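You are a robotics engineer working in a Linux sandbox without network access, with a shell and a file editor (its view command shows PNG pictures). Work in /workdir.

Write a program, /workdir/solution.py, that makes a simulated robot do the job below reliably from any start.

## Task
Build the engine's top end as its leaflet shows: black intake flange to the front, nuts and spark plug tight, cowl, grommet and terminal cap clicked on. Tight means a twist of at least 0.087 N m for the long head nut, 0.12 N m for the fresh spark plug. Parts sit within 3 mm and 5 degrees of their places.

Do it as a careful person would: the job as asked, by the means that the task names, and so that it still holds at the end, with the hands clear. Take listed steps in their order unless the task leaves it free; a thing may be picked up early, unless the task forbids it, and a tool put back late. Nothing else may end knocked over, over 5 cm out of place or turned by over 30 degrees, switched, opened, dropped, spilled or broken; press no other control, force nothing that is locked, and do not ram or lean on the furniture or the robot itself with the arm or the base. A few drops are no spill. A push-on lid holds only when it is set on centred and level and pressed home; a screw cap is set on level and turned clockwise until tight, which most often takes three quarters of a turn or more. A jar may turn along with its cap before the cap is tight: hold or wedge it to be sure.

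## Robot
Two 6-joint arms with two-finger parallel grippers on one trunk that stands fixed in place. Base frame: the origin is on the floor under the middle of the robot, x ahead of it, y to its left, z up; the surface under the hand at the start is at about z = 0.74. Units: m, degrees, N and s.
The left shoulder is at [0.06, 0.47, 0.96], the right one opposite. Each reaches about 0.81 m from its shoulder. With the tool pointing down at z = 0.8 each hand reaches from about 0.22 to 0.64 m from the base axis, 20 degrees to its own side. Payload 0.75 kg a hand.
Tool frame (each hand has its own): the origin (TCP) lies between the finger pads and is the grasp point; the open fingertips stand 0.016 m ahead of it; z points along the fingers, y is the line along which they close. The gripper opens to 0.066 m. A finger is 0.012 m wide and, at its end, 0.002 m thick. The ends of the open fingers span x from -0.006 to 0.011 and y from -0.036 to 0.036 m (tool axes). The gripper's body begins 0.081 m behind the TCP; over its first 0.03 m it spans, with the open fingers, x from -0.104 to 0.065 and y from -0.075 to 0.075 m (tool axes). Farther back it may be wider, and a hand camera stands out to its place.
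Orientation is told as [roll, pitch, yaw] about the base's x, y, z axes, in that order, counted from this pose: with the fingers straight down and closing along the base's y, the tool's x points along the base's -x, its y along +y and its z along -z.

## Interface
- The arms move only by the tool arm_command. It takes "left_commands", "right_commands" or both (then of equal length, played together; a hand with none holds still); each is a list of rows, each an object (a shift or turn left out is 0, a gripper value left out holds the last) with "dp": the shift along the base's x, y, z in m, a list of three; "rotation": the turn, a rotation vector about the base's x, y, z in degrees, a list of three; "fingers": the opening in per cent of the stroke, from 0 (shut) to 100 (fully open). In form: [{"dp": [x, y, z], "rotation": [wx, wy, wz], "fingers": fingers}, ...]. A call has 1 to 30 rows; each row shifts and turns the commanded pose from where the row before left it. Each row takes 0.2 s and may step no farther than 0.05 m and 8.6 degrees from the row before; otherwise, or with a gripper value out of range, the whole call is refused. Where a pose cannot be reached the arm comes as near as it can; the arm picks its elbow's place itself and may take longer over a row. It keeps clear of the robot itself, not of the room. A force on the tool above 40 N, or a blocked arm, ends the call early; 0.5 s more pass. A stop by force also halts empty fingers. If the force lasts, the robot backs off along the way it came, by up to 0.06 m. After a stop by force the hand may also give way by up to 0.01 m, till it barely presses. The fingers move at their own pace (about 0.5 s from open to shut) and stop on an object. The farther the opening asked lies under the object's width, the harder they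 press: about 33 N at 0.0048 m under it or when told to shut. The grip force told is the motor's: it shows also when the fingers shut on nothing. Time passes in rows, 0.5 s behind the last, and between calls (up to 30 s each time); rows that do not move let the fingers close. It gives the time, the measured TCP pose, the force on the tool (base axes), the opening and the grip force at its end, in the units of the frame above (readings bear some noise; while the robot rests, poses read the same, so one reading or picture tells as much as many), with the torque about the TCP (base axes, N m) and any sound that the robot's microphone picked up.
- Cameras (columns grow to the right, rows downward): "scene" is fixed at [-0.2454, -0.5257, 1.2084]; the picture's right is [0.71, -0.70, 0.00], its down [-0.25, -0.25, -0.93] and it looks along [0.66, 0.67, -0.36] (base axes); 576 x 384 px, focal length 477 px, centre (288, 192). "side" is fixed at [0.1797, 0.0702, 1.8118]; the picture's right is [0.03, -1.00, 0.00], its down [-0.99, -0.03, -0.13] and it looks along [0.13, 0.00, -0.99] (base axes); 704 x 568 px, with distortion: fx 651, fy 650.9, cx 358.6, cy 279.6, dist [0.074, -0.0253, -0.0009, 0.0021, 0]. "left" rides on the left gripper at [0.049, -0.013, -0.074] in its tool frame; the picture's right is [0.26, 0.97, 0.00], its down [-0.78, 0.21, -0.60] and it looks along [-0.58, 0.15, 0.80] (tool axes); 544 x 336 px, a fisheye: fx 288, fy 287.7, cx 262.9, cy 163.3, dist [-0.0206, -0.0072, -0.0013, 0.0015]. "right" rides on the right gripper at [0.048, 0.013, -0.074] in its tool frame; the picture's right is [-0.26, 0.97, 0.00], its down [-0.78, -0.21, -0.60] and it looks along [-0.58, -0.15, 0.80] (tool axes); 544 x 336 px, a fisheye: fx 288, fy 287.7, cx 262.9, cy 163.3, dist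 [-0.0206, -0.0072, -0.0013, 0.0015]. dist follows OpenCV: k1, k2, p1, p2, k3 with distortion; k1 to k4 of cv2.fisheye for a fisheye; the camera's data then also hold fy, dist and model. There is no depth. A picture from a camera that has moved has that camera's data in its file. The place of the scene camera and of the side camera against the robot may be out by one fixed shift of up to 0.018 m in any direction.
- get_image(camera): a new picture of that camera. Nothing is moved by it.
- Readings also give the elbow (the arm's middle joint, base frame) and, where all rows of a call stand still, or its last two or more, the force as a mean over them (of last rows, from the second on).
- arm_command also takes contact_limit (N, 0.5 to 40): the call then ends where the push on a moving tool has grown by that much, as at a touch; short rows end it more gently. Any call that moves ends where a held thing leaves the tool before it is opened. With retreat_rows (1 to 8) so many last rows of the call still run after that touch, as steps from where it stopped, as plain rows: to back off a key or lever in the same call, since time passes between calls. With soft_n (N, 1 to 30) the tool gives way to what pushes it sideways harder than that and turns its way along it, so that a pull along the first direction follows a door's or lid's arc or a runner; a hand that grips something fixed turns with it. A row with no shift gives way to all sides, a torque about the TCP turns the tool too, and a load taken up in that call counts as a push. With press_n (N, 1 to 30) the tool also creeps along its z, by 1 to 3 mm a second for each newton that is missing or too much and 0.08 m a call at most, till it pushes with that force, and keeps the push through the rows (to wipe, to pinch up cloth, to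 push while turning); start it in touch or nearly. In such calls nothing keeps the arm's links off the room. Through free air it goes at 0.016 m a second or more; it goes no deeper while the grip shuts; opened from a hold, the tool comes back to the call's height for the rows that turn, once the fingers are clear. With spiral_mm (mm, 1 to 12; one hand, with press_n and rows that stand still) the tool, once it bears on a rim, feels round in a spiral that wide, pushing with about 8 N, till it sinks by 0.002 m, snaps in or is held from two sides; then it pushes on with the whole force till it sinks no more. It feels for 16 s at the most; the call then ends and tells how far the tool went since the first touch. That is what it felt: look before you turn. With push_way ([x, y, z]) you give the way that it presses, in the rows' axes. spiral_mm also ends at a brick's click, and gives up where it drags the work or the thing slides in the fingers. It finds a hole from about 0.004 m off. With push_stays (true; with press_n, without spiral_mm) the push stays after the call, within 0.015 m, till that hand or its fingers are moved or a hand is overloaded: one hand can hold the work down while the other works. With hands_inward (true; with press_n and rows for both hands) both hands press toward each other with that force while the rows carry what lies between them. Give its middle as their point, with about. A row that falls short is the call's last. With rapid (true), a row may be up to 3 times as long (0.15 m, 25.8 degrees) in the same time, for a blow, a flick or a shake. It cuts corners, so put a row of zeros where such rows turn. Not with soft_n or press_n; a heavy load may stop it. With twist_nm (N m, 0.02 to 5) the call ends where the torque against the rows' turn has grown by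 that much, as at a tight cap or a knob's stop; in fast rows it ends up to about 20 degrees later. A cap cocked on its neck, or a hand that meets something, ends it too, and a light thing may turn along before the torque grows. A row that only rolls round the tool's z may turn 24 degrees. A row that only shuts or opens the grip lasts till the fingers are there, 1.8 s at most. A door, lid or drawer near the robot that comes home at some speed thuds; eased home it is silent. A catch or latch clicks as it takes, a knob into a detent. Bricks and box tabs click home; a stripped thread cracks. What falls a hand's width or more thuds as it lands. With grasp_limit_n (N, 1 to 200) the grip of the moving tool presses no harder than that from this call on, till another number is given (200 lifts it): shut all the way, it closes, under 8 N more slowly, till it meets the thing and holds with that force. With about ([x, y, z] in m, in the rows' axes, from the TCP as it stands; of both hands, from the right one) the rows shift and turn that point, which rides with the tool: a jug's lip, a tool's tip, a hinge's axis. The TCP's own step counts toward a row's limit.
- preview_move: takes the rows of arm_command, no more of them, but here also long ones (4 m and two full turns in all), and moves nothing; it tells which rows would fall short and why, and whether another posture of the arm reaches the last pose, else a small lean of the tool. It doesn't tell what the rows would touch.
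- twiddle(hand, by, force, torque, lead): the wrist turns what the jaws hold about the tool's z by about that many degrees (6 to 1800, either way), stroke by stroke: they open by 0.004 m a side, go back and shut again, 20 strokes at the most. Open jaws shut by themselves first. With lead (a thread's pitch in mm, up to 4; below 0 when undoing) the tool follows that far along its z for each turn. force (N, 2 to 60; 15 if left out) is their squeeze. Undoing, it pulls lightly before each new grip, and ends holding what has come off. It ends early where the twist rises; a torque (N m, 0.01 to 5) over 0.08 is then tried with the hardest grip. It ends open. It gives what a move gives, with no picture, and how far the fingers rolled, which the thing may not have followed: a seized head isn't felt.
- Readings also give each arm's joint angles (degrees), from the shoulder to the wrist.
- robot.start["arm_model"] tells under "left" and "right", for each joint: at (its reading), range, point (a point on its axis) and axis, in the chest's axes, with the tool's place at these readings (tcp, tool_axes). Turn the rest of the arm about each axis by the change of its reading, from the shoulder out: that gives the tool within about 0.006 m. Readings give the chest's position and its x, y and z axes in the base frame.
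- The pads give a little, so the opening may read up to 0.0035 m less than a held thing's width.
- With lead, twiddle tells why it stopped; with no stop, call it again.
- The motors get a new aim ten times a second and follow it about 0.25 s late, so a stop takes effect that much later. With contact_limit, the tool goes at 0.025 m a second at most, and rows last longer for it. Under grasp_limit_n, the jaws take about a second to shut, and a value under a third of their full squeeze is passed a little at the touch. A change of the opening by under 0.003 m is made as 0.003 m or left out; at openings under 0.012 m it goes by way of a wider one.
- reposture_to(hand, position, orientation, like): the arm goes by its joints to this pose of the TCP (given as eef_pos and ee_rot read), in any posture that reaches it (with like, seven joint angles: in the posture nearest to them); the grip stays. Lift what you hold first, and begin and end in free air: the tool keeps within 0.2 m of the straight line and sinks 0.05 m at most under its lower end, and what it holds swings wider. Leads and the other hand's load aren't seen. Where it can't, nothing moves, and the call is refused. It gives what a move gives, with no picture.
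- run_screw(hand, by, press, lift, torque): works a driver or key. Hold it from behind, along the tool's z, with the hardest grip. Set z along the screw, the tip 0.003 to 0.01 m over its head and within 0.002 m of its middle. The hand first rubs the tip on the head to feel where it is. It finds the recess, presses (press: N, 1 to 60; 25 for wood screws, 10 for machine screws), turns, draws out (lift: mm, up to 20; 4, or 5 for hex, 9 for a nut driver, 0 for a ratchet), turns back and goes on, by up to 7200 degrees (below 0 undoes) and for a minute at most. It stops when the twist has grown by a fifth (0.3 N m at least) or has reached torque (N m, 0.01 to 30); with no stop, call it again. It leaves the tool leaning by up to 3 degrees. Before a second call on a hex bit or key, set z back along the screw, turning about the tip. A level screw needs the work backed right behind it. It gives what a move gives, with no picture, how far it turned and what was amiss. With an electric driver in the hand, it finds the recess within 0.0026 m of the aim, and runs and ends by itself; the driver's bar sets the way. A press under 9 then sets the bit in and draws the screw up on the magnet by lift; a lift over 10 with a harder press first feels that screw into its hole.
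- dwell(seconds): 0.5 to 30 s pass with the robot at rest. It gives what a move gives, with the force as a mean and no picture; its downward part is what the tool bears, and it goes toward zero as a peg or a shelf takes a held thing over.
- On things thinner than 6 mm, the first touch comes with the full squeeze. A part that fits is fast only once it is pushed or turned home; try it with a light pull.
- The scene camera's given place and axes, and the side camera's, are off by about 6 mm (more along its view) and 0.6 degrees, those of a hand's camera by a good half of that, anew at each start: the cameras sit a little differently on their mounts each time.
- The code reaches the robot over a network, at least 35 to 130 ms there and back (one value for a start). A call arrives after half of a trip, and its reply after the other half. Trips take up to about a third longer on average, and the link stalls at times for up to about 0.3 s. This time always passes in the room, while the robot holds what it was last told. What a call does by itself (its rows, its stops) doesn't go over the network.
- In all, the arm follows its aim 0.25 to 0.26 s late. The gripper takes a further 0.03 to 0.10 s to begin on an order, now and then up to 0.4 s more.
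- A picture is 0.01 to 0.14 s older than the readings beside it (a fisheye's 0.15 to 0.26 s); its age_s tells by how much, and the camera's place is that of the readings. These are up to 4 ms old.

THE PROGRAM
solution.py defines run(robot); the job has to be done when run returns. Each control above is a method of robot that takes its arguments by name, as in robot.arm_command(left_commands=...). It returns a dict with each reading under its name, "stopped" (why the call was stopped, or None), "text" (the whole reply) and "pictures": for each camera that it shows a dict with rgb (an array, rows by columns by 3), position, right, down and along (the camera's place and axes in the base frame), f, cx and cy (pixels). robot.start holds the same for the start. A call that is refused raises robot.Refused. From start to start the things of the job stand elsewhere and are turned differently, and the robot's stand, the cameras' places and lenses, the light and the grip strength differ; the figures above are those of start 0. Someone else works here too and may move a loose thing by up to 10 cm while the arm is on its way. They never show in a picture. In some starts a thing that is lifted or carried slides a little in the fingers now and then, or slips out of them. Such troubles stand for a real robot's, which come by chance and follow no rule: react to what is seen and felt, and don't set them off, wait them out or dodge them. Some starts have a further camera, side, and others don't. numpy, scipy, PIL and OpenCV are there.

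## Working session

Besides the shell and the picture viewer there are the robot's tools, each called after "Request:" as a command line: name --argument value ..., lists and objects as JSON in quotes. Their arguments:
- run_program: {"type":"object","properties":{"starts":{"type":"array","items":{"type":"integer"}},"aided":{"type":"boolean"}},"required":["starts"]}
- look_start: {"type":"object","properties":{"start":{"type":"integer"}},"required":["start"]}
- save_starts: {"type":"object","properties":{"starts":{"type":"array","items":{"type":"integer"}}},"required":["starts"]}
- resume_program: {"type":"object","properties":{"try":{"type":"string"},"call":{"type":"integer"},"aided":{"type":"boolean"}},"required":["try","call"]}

Start 0 reads:
time_s: 0.0
left_eef_pos: [0.3696, 0.1932, 1.0217]
left_ee_rot: [0.7, 0.8, -0.2]
left_force: [-0.3, -0.1, -0.4]
left_torque: [0.01, 0.01, -0.02]
left_finger_gap: 0.0661
left_grip_force: 0.1
left_joint angles: [41.8, 11.8, 0.0, 82.0, 0.0, 87.3, 41.6]
left_elbow: [0.149, 0.3899, 1.2408]
right_eef_pos: [0.3215, -0.1456, 1.0223]
right_ee_rot: [-0.7, 0.5, 0.2]
right_force: [0.1, 0.2, 0.6]
right_torque: [0.0, -0.01, 0.0]
right_finger_gap: 0.0661
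right_grip_force: 0.1
right_joint angles: [51.1, 12.0, 0.0, 81.7, 0.0, 87.2, 50.9]
right_elbow: [0.136, -0.3762, 1.241]
chest position: [-0.0, -0.0, 0.9599]
chest axes: [[1.0, 0.0, 0.0], [0.0, 1.0, 0.0], [0.0, 0.0, 1.0]]
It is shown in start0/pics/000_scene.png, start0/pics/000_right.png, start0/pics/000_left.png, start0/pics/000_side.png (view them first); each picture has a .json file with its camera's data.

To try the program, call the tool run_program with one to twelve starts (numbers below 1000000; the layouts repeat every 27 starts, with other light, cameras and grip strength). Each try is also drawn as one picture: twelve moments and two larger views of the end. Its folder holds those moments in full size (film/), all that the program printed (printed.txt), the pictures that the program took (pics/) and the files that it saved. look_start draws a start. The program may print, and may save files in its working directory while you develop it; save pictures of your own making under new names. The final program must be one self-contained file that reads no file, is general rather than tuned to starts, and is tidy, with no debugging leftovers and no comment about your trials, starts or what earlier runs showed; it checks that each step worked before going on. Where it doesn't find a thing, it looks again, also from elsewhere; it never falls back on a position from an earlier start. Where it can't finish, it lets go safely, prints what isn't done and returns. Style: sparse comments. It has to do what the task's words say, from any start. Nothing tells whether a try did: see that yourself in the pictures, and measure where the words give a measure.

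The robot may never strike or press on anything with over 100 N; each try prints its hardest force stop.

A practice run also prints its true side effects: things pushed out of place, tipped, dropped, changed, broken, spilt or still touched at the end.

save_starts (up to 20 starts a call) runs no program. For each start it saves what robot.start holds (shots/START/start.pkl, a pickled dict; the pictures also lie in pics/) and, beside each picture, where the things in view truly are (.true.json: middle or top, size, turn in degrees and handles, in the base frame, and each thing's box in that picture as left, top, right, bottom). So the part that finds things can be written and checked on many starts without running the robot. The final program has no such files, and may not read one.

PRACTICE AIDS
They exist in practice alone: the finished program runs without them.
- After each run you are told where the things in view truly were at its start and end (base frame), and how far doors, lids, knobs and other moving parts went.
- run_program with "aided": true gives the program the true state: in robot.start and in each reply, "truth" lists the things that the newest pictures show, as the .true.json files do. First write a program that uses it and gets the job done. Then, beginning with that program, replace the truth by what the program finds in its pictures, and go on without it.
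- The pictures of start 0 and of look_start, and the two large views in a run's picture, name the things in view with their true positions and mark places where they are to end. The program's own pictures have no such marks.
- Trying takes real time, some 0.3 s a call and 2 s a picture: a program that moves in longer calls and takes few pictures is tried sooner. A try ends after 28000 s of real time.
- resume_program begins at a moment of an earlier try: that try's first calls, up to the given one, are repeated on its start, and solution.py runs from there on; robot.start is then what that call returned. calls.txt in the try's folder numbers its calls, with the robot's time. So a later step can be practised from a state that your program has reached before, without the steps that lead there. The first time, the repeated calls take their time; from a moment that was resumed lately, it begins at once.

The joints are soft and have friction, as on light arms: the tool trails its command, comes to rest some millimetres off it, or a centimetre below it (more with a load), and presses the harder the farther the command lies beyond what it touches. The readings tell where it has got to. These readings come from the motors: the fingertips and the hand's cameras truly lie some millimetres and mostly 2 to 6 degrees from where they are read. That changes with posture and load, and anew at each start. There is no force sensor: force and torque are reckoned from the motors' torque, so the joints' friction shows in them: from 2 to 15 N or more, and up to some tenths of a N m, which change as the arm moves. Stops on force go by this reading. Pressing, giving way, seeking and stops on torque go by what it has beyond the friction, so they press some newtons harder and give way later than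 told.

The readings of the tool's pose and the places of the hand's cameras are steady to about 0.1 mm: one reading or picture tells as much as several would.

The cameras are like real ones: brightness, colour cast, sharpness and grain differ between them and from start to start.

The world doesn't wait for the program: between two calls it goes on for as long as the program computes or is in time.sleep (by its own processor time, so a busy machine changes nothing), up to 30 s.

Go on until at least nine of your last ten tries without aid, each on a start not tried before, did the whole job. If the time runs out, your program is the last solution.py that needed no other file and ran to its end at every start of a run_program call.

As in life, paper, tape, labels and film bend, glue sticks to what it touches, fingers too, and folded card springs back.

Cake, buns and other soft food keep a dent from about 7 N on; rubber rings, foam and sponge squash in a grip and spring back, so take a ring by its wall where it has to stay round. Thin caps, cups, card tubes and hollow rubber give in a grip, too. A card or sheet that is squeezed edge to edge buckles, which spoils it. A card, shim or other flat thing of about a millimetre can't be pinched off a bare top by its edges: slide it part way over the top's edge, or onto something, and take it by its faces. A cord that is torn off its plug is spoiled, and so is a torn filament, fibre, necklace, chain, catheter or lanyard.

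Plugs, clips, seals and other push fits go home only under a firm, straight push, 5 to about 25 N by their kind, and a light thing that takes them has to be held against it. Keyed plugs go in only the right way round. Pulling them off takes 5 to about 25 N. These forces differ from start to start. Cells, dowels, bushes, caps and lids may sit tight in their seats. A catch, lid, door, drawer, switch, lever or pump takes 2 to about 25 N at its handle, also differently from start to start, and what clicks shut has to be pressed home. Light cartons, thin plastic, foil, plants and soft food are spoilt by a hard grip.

```bash
cd /workdir && ls -laR . | head -60 && cat start0/pics/*.json | head -150; nproc; free -g; python3 -V
```

```text
.:
total 16
drwxr-xr-x  4 agent agent 4096 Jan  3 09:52 .
drwxr-xr-x 22 root  root  4096 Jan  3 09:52 ..
drwxr-xr-x  2 agent agent 4096 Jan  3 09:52 pics
drwxr-xr-x  3 agent agent 4096 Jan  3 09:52 start0

./pics:
total 8
drwxr-xr-x 2 agent agent 4096 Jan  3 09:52 .
drwxr-xr-x 4 agent agent 4096 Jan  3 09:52 ..

./start0:
total 12
drwxr-xr-x 3 agent agent 4096 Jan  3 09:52 .
drwxr-xr-x 4 agent agent 4096 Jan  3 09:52 ..
drwxr-xr-x 2 agent agent 4096 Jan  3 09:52 pics

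./start0/pics:
total 1540
drwxr-xr-x 2 agent agent   4096 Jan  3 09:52 .
drwxr-xr-x 3 agent agent   4096 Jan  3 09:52 ..
-rw-r--r-- 1 agent agent    275 Jan  1  1970 000_left.json
-rw-r--r-- 1 agent agent 280640 Jan  1  1970 000_left.png
-rw-r--r-- 1 agent agent    278 Jan  1  1970 000_right.json
-rw-r--r-- 1 agent agent 300683 Jan  1  1970 000_right.png
-rw-r--r-- 1 agent agent    199 Jan  1  1970 000_scene.json
-rw-r--r-- 1 agent agent 333484 Jan  1  1970 000_scene.png
-rw-r--r-- 1 agent agent    274 Jan  1  1970 000_side.json
-rw-r--r-- 1 agent agent 628817 Jan  1  1970 000_side.png
{"position": [0.323, 0.1792, 1.0956], "right": [-0.2536, 0.9671, 0.0167], "down": [0.7844, 0.1955, 0.5886], "along": [0.5661, 0.1624, -0.8082], "f": 288.0, "cx": 262.9, "cy": 163.3, "fy": 287.7, "dist": [-0.0206, -0.0072, -0.0013, 0.0015], "model": "fisheye", "age_s": 0.239}{"position": [0.2737, -0.132, 1.0967], "right": [0.2513, 0.9678, -0.0129], "down": [0.7826, -0.1953, 0.5911], "along": [0.5696, -0.1586, -0.8065], "f": 288.0, "cx": 262.9, "cy": 163.3, "fy": 287.7, "dist": [-0.0206, -0.0072, -0.0013, 0.0015], "model": "fisheye", "age_s": 0.199}{"position": [-0.2454, -0.5257, 1.2084], "right": [0.7124, -0.7017, 0.0], "down": [-0.2507, -0.2545, -0.934], "along": [0.6555, 0.6654, -0.3572], "f": 476.9, "cx": 288.0, "cy": 192.0, "age_s": 0.096}{"position": [0.1797, 0.0702, 1.8118], "right": [0.0272, -0.9996, 0.0], "down": [-0.991, -0.027, -0.1313], "along": [0.1313, 0.0036, -0.9913], "f": 651.0, "cx": 358.6, "cy": 279.6, "fy": 650.9, "dist": [0.074, -0.0253, -0.0009, 0.0021, 0], "model": "radial", "age_s": 0.045}2
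               total        used        free      shared  buff/cache   available
Mem:               3           0           3           0           0           3
Swap:              0           0           0
Python 3.13.15
```

View /workdir/start0/pics/000_scene.png

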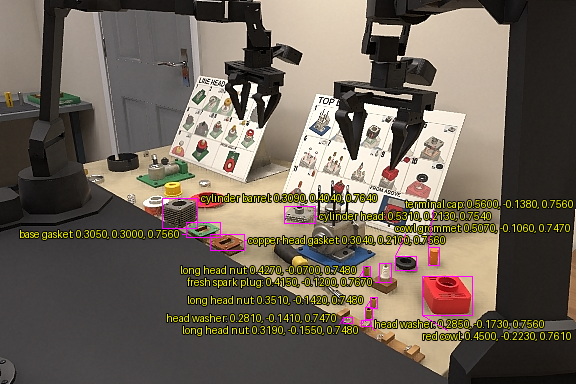

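View /workdir/start0/pics/000_side.png

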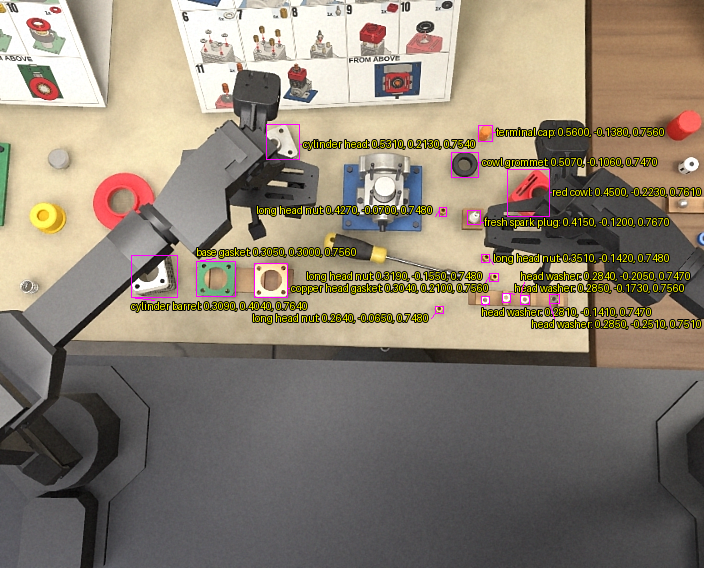

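View /workdir/start0/pics/000_left.png

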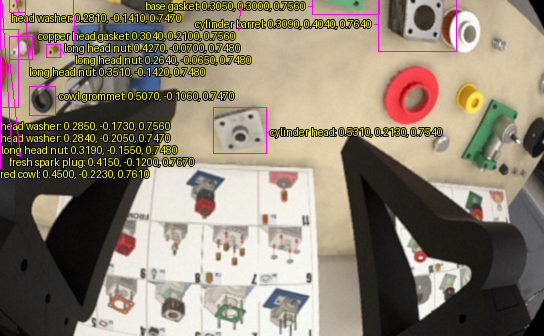

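View /workdir/start0/pics/000_right.png

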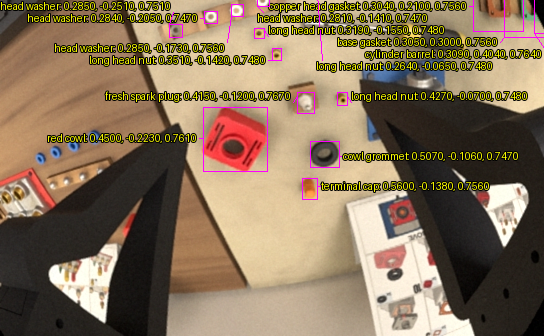

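Request:
save_starts --starts '[0,1,2,3,4,5,6,7,8,9,10,11,12,13,14,15,16,17,18,19]'

```text
shots/0: start.pkl, pics/000_scene.true.json, pics/000_right.true.json, pics/000_left.true.json, pics/000_side.true.json
shots/1: start.pkl, pics/000_scene.true.json, pics/000_right.true.json, pics/000_left.true.json, pics/000_side.true.json
shots/2: start.pkl, pics/000_scene.true.json, pics/000_right.true.json, pics/000_left.true.json, pics/000_side.true.json
shots/3: start.pkl, pics/000_scene.true.json, pics/000_right.true.json, pics/000_left.true.json, pics/000_side.true.json
shots/4: start.pkl, pics/000_scene.true.json, pics/000_right.true.json, pics/000_left.true.json, pics/000_side.true.json
shots/5: start.pkl, pics/000_scene.true.json, pics/000_right.true.json, pics/000_left.true.json, pics/000_side.true.json
shots/6: start.pkl, pics/000_scene.true.json, pics/000_right.true.json, pics/000_left.true.json, pics/000_side.true.json
shots/7: start.pkl, pics/000_scene.true.json, pics/000_right.true.json, pics/000_left.true.json, pics/000_side.true.json
shots/8: start.pkl, pics/000_scene.true.json, pics/000_right.true.json, pics/000_left.true.json, pics/000_side.true.json
shots/9: start.pkl, pics/000_scene.true.json, pics/000_right.true.json, pics/000_left.true.json, pics/000_side.true.json
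shots/10: start.pkl, pics/000_scene.true.json, pics/000_right.true.json, pics/000_left.true.json, pics/000_side.true.json
shots/11: start.pkl, pics/000_scene.true.json, pics/000_right.true.json, pics/000_left.true.json, pics/000_side.true.json
shots/12: start.pkl, pics/000_scene.true.json, pics/000_right.true.json, pics/000_left.true.json, pics/000_side.true.json
shots/13: start.pkl, pics/000_scene.true.json, pics/000_right.true.json, pics/000_left.true.json, pics/000_side.true.json
shots/14: start.pkl, pics/000_scene.true.json, pics/000_right.true.json, pics/000_left.true.json, pics/000_side.true.json
shots/15: start.pkl, pics/000_scene.true.json, pics/000_right.true.json, pics/000_left.true.json, pics/000_side.true.json
shots/16: start.pkl, pics/000_scene.true.json, pics/000_right.true.json, pics/000_left.true.json, pics/000_side.true.json
shots/17: start.pkl, pics/000_scene.true.json, pics/000_right.true.json, pics/000_left.true.json, pics/000_side.true.json
shots/18: start.pkl, pics/000_scene.true.json, pics/000_right.true.json, pics/000_left.true.json, pics/000_side.true.json
shots/19: start.pkl, pics/000_scene.true.json, pics/000_right.true.json, pics/000_left.true.json, pics/000_side.true.json
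```

```bash
cd /workdir && ls -R shots | head -40; pip list 2>/dev/null; which gcc g++ cc clang
```

```text
shots:
0
1
10
11
12
13
14
15
16
17
18
19
2
3
4
5
6
7
8
9

shots/0:
pics
start.pkl

shots/0/pics:
000_left.json
000_left.png
000_left.true.json
000_right.json
000_right.png
000_right.true.json
000_scene.json
000_scene.png
000_scene.true.json
000_side.json
000_side.png
000_side.true.json
which: no gcc in (/usr/local/sbin:/usr/local/bin:/usr/sbin:/usr/bin:/sbin:/bin)
which: no g++ in (/usr/local/sbin:/usr/local/bin:/usr/sbin:/usr/bin:/sbin:/bin)
which: no cc in (/usr/local/sbin:/usr/local/bin:/usr/sbin:/usr/bin:/sbin:/bin)
which: no clang in (/usr/local/sbin:/usr/local/bin:/usr/sbin:/usr/bin:/sbin:/bin)
```

```bash
cd /workdir && python3 -c "
import pickle, numpy as np, cv2, scipy, PIL
print(np.__version__, cv2.__version__, scipy.__version__, PIL.__version__)
s=pickle.load(open('shots/0/start.pkl','rb'))
for k,v in s.items():
    if k=='pictures':
        for c,p in v.items():
            print(c,{a:(b.shape if a=='rgb' else b) for a,b in p.items()})
    else: print(k,':',v)
"; python3 -c "
import json
for c in ['side']:
    d=json.load(open('/workdir/shots/0/pics/000_%s.true.json'%c))
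    print(type(d))
    if isinstance(d,dict):
        for k,v in d.items(): print(k,v)
    else:
        for v in d: print(v)
"; python3 -c "
import importlib.metadata as m
print([ (d.name,d.version) for d in m.distributions()])"
```

```text
2.3.5 4.12.0 1.16.1 12.3.0
stopped : None
text : time_s: 0.0
left_eef_pos: [0.3696, 0.1932, 1.0217]
left_ee_rot: [0.7, 0.8, -0.2]
left_force: [-0.3, -0.1, -0.4]
left_torque: [0.01, 0.01, -0.02]
left_finger_gap: 0.0661
left_grip_force: 0.1
left_joint angles: [41.8, 11.8, 0.0, 82.0, 0.0, 87.3, 41.6]
left_elbow: [0.149, 0.3899, 1.2408]
right_eef_pos: [0.3215, -0.1456, 1.0223]
right_ee_rot: [-0.7, 0.5, 0.2]
right_force: [0.1, 0.2, 0.6]
right_torque: [0.0, -0.01, 0.0]
right_finger_gap: 0.0661
right_grip_force: 0.1
right_joint angles: [51.1, 12.0, 0.0, 81.7, 0.0, 87.2, 50.9]
right_elbow: [0.136, -0.3762, 1.241]
chest position: [-0.0, -0.0, 0.9599]
chest axes: [[1.0, 0.0, 0.0], [0.0, 1.0, 0.0], [0.0, 0.0, 1.0]]
time_s : 0.0
left_eef_pos : [0.3696, 0.1932, 1.0217]
left_ee_rot : [0.7, 0.8, -0.2]
left_force : [-0.3, -0.1, -0.4]
left_torque : [0.01, 0.01, -0.02]
left_finger_gap : 0.0661
left_grip_force : 0.1
left_joint angles : [41.8, 11.8, 0.0, 82.0, 0.0, 87.3, 41.6]
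left_elbow : [0.149, 0.3899, 1.2408]
right_eef_pos : [0.3215, -0.1456, 1.0223]
right_ee_rot : [-0.7, 0.5, 0.2]
right_force : [0.1, 0.2, 0.6]
right_torque : [0.0, -0.01, 0.0]
right_finger_gap : 0.0661
right_grip_force : 0.1
right_joint angles : [51.1, 12.0, 0.0, 81.7, 0.0, 87.2, 50.9]
right_elbow : [0.136, -0.3762, 1.241]
chest position : [-0.0, -0.0, 0.9599]
chest axes : [[1.0, 0.0, 0.0], [0.0, 1.0, 0.0], [0.0, 0.0, 1.0]]
scene {'position': array([-0.2454, -0.5257,  1.2084]), 'right': array([ 0.7124, -0.7017,  0.    ]), 'down': array([-0.2507, -0.2545, -0.934 ]), 'along': array([ 0.6555,  0.6654, -0.3572]), 'f': 476.9, 'cx': 288.0, 'cy': 192.0, 'age_s': 0.096, 'rgb': (384, 576, 3)}
right {'position': array([ 0.2737, -0.132 ,  1.0967]), 'right': array([ 0.2513,  0.9678, -0.0129]), 'down': array([ 0.7826, -0.1953,  0.5911]), 'along': array([ 0.5696, -0.1586, -0.8065]), 'f': 288.0, 'cx': 262.9, 'cy': 163.3, 'fy': 287.7, 'dist': array([-0.0206, -0.0072, -0.0013,  0.0015]), 'model': 'fisheye', 'age_s': 0.199, 'rgb': (336, 544, 3)}
left {'position': array([0.323 , 0.1792, 1.0956]), 'right': array([-0.2536,  0.9671,  0.0167]), 'down': array([0.7844, 0.1955, 0.5886]), 'along': array([ 0.5661,  0.1624, -0.8082]), 'f': 288.0, 'cx': 262.9, 'cy': 163.3, 'fy': 287.7, 'dist': array([-0.0206, -0.0072, -0.0013,  0.0015]), 'model': 'fisheye', 'age_s': 0.239, 'rgb': (336, 544, 3)}
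side {'position': array([0.1797, 0.0702, 1.8118]), 'right': array([ 0.0272, -0.9996,  0.    ]), 'down': array([-0.991 , -0.027 , -0.1313]), 'along': array([ 0.1313,  0.0036, -0.9913]), 'f': 651.0, 'cx': 358.6, 'cy': 279.6, 'fy': 650.9, 'dist': array([ 0.074 , -0.0253, -0.0009,  0.0021,  0.    ]), 'model': 'radial', 'age_s': 0.045, 'rgb': (568, 704, 3)}
arm_model : {'left': {'at': [41.8, 11.8, 0.0, 82.01, 0.02, 87.25, 41.56], 'range': [[-175.0, 175.0], [-104.0, 70.0], [0.0, 0.0], [2.0, 178.0], [-175.0, 175.0], [-105.0, 126.0], [-175.0, 175.0]], 'point': [[0.06, 0.47, -0.0481], [0.06, 0.47, 0.0], [0.06, 0.47, 0.0], [0.1492, 0.3903, 0.2815], [0.298, 0.2573, 0.2682], [0.3724, 0.1908, 0.2615], [0.3709, 0.192, 0.1568]], 'axis': [[0.0, 0.0, -1.0], [0.6665, 0.7455, 0.0], [0.0, 0.0, 0.0], [0.6665, 0.7455, 0.0], [-0.7439, 0.665, 0.0665], [0.6665, 0.7455, -0.0004], [0.0141, -0.0121, 0.9998]], 'slides': [False, False, False, False, False, False, False], 'tcp': [0.3696, 0.1932, 0.0618], 'tool_axes': [[-0.9999, 0.0032, 0.0134], [0.0034, 0.9999, 0.0121], [-0.0133, 0.0121, -0.9998]]}, 'right': {'at': [51.14, 11.95, 0.0, 81.73, 0.02, 87.24, 50.89], 'range': [[-175.0, 175.0], [-104.0, 70.0], [0.0, 0.0], [2.0, 178.0], [-175.0, 175.0], [-105.0, 126.0], [-175.0, 175.0]], 'point': [[0.06, -0.47, -0.048], [0.06, -0.47, 0.0], [0.06, -0.47, 0.0], [0.1355, -0.3763, 0.2812], [0.2608, -0.2209, 0.2683], [0.3234, -0.1431, 0.2619], [0.3223, -0.1444, 0.1572]], 'axis': [[0.0, 0.0, 1.0], [-0.7787, 0.6274, 0.0], [0.0, 0.0, 0.0], [-0.7787, 0.6274, 0.0], [0.6262, 0.7771, -0.0641], [-0.7786, 0.6275, 0.0003], [-0.0103, -0.0123, -0.9999]], 'slides': [False, False, False, False, False, False, False], 'tcp': [0.3214, -0.1456, 0.0622], 'tool_axes': [[-0.9999, -0.0035, 0.0096], [-0.0036, 0.9999, -0.0123], [-0.0095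, -0.0123, -0.9999]]}}
<class 'dict'>
time_s 0.0
things [{'name': 'base gasket', 'centre': [0.305, 0.3, 0.756], 'size': [0.06, 0.056, 0.002], 'yaw': -90.0, 'tilt': 0, 'foot_top_z': [0.755, 0.756], 'box': [196, 261, 235, 296]}, {'name': 'cylinder barrel', 'centre': [0.309, 0.404, 0.764], 'size': [0.064, 0.064, 0.048], 'yaw': -166.0, 'tilt': 0, 'foot_top_z': [0.74, 0.788], 'box': [131, 255, 177, 297]}, {'name': 'copper head gasket', 'centre': [0.304, 0.21, 0.756], 'size': [0.054, 0.054, 0.001], 'yaw': -88.0, 'tilt': 0, 'foot_top_z': [0.755, 0.756], 'box': [254, 263, 287, 297]}, {'name': 'cylinder head', 'centre': [0.531, 0.213, 0.754], 'size': [0.064, 0.058, 0.028], 'yaw': 114.0, 'tilt': 0, 'foot_top_z': [0.74, 0.768], 'box': [266, 124, 299, 159]}, {'name': 'head washer', 'centre': [0.281, -0.141, 0.747], 'size': [0.014, 0.014, 0.002], 'yaw': -85.0, 'tilt': 0, 'foot_top_z': [0.746, 0.748], 'box': [481, 296, 489, 304]}, {'name': 'head washer', 'centre': [0.285, -0.173, 0.756], 'size': [0.014, 0.014, 0.002], 'yaw': -90.0, 'tilt': 0, 'foot_top_z': [0.755, 0.757], 'box': [502, 293, 510, 302]}, {'name': 'head washer', 'centre': [0.284, -0.205, 0.747], 'size': [0.014, 0.014, 0.002], 'yaw': -88.0, 'tilt': 0, 'foot_top_z': [0.746, 0.748], 'box': [520, 295, 529, 304]}, {'name': 'head washer', 'centre': [0.285, -0.251, 0.751], 'size': [0.014, 0.014, 0.002], 'yaw': -88.0, 'tilt': 43, 'foot_top_z': [0.746, 0.757], 'box': [549, 294, 559, 303]}, {'name': 'long head nut', 'centre': [0.427, -0.07, 0.748], 'size': [0.01, 0.012, 0.016], 'yaw': -81.0, 'tilt': 0, 'foot_top_z': [0.74, 0.756], 'box': [439, 207, 446, 216]}, {'name': 'long head nut', 'centre': [0.264, -0.065, 0.748], 'size': [0.01, 0.012, 0.016], 'yaw': -127.0, 'tilt': 0, 'foot_top_z': [0.74, 0.756], 'box': [435, 306, 443, 313]},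 {'name': 'long head nut', 'centre': [0.351, -0.142, 0.748], 'size': [0.01, 0.012, 0.016], 'yaw': -102.0, 'tilt': 0, 'foot_top_z': [0.74, 0.756], 'box': [481, 254, 489, 262]}, {'name': 'long head nut', 'centre': [0.319, -0.155, 0.748], 'size': [0.01, 0.012, 0.016], 'yaw': -92.0, 'tilt': 0, 'foot_top_z': [0.74, 0.756], 'box': [489, 273, 498, 281]}, {'name': 'fresh spark plug', 'centre': [0.415, -0.12, 0.767], 'size': [0.019, 0.022, 0.047], 'yaw': -90.0, 'tilt': 0, 'foot_top_z': [0.744, 0.791], 'box': [467, 210, 480, 224]}, {'name': 'red cowl', 'centre': [0.45, -0.223, 0.761], 'size': [0.071, 0.065, 0.043], 'yaw': 48.0, 'tilt': 0, 'foot_top_z': [0.74, 0.783], 'box': [507, 169, 549, 216]}, {'name': 'cowl grommet', 'centre': [0.507, -0.106, 0.747], 'size': [0.042, 0.042, 0.015], 'yaw': -97.0, 'tilt': 0, 'foot_top_z': [0.74, 0.755], 'box': [451, 152, 478, 177]}, {'name': 'terminal cap', 'centre': [0.56, -0.138, 0.756], 'size': [0.018, 0.018, 0.033], 'yaw': -68.0, 'tilt': 0, 'foot_top_z': [0.74, 0.773], 'box': [478, 125, 492, 141]}]
[('opencv-python-headless', '4.12.0.88'), ('PyOpenGL', '3.1.10'), ('scipy', '1.16.1'), ('pillow', '12.3.0'), ('fsspec', '2024.12.0'), ('numpy', '2.3.5'), ('absl-py', '2.2.2'), ('glfw', '2.10.0'), ('mujoco', '3.10.0'), ('etils', '1.12.0'), ('typing_extensions', '4.15.0'), ('importlib_resources', '6.4.4'), ('zipp', '3.21.0')]
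```

Request:
save_starts --starts '[20,21,22,23,24,25,26,27,28,29,30,31,32,33,34,35,36,37,38,39]'

```text
shots/20: start.pkl, pics/000_scene.true.json, pics/000_right.true.json, pics/000_left.true.json, pics/000_side.true.json
shots/21: start.pkl, pics/000_scene.true.json, pics/000_right.true.json, pics/000_left.true.json, pics/000_side.true.json
shots/22: start.pkl, pics/000_scene.true.json, pics/000_right.true.json, pics/000_left.true.json, pics/000_side.true.json
shots/23: start.pkl, pics/000_scene.true.json, pics/000_right.true.json, pics/000_left.true.json, pics/000_side.true.json
shots/24: start.pkl, pics/000_scene.true.json, pics/000_right.true.json, pics/000_left.true.json, pics/000_side.true.json
shots/25: start.pkl, pics/000_scene.true.json, pics/000_right.true.json, pics/000_left.true.json, pics/000_side.true.json
shots/26: start.pkl, pics/000_scene.true.json, pics/000_right.true.json, pics/000_left.true.json, pics/000_side.true.json
shots/27: start.pkl, pics/000_scene.true.json, pics/000_right.true.json, pics/000_left.true.json, pics/000_side.true.json
shots/28: start.pkl, pics/000_scene.true.json, pics/000_right.true.json, pics/000_left.true.json, pics/000_side.true.json
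shots/29: start.pkl, pics/000_scene.true.json, pics/000_right.true.json, pics/000_left.true.json, pics/000_side.true.json
shots/30: start.pkl, pics/000_scene.true.json, pics/000_right.true.json, pics/000_left.true.json, pics/000_side.true.json
shots/31: start.pkl, pics/000_scene.true.json, pics/000_right.true.json, pics/000_left.true.json, pics/000_side.true.json
shots/32: start.pkl, pics/000_scene.true.json, pics/000_right.true.json, pics/000_left.true.json, pics/000_side.true.json
shots/33: start.pkl, pics/000_scene.true.json, pics/000_right.true.json, pics/000_left.true.json, pics/000_side.true.json
shots/34: start.pkl, pics/000_scene.true.json, pics/000_right.true.json, pics/000_left.true.json, pics/000_side.true.json
shots/35: start.pkl, pics/000_scene.true.json, pics/000_right.true.json, pics/000_left.true.json, pics/000_side.true.json
shots/36: start.pkl, pics/000_scene.true.json, pics/000_right.true.json, pics/000_left.true.json, pics/000_side.true.json
shots/37: start.pkl, pics/000_scene.true.json, pics/000_right.true.json, pics/000_left.true.json, pics/000_side.true.json
shots/38: start.pkl, pics/000_scene.true.json, pics/000_right.true.json, pics/000_left.true.json, pics/000_side.true.json
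shots/39: start.pkl, pics/000_scene.true.json, pics/000_right.true.json, pics/000_left.true.json, pics/000_side.true.json
```

```bash
cd /workdir && mkdir -p w && cat > w/mont.py <<'EOF'
import sys, cv2, numpy as np
def mont(files, cols, out, scale=1.0, labels=None):
    ims=[cv2.imread(f) if isinstance(f,str) else f for f in files]
    ims=[cv2.resize(i,None,fx=scale,fy=scale,interpolation=cv2.INTER_AREA if scale<1 else cv2.INTER_CUBIC) for i in ims]
    h=max(i.shape[0] for i in ims); w=max(i.shape[1] for i in ims)
    rows=(len(ims)+cols-1)//cols
    M=np.zeros((rows*h,cols*w,3),np.uint8)
    for k,i in enumerate(ims):
        r,c=divmod(k,cols)
        M[r*h:r*h+i.shape[0],c*w:c*w+i.shape[1]]=i
        if labels: cv2.putText(M,str(labels[k]),(c*w+4,r*h+16),cv2.FONT_HERSHEY_SIMPLEX,0.55,(0,255,255),2)
    cv2.imwrite(out,M)
EOF
python3 -c "
import sys; sys.path.insert(0,'w')
from mont import *
mont([cv2.imread('shots/%d/pics/000_side.png'%i)[:380] for i in range(9)],3,'w/m1.png',0.9,list(range(9)))
mont(['shots/%d/pics/000_scene.png'%i for i in range(9)],3,'w/m2.png',1,list(range(9)))
"
```

```text
(no output)
```

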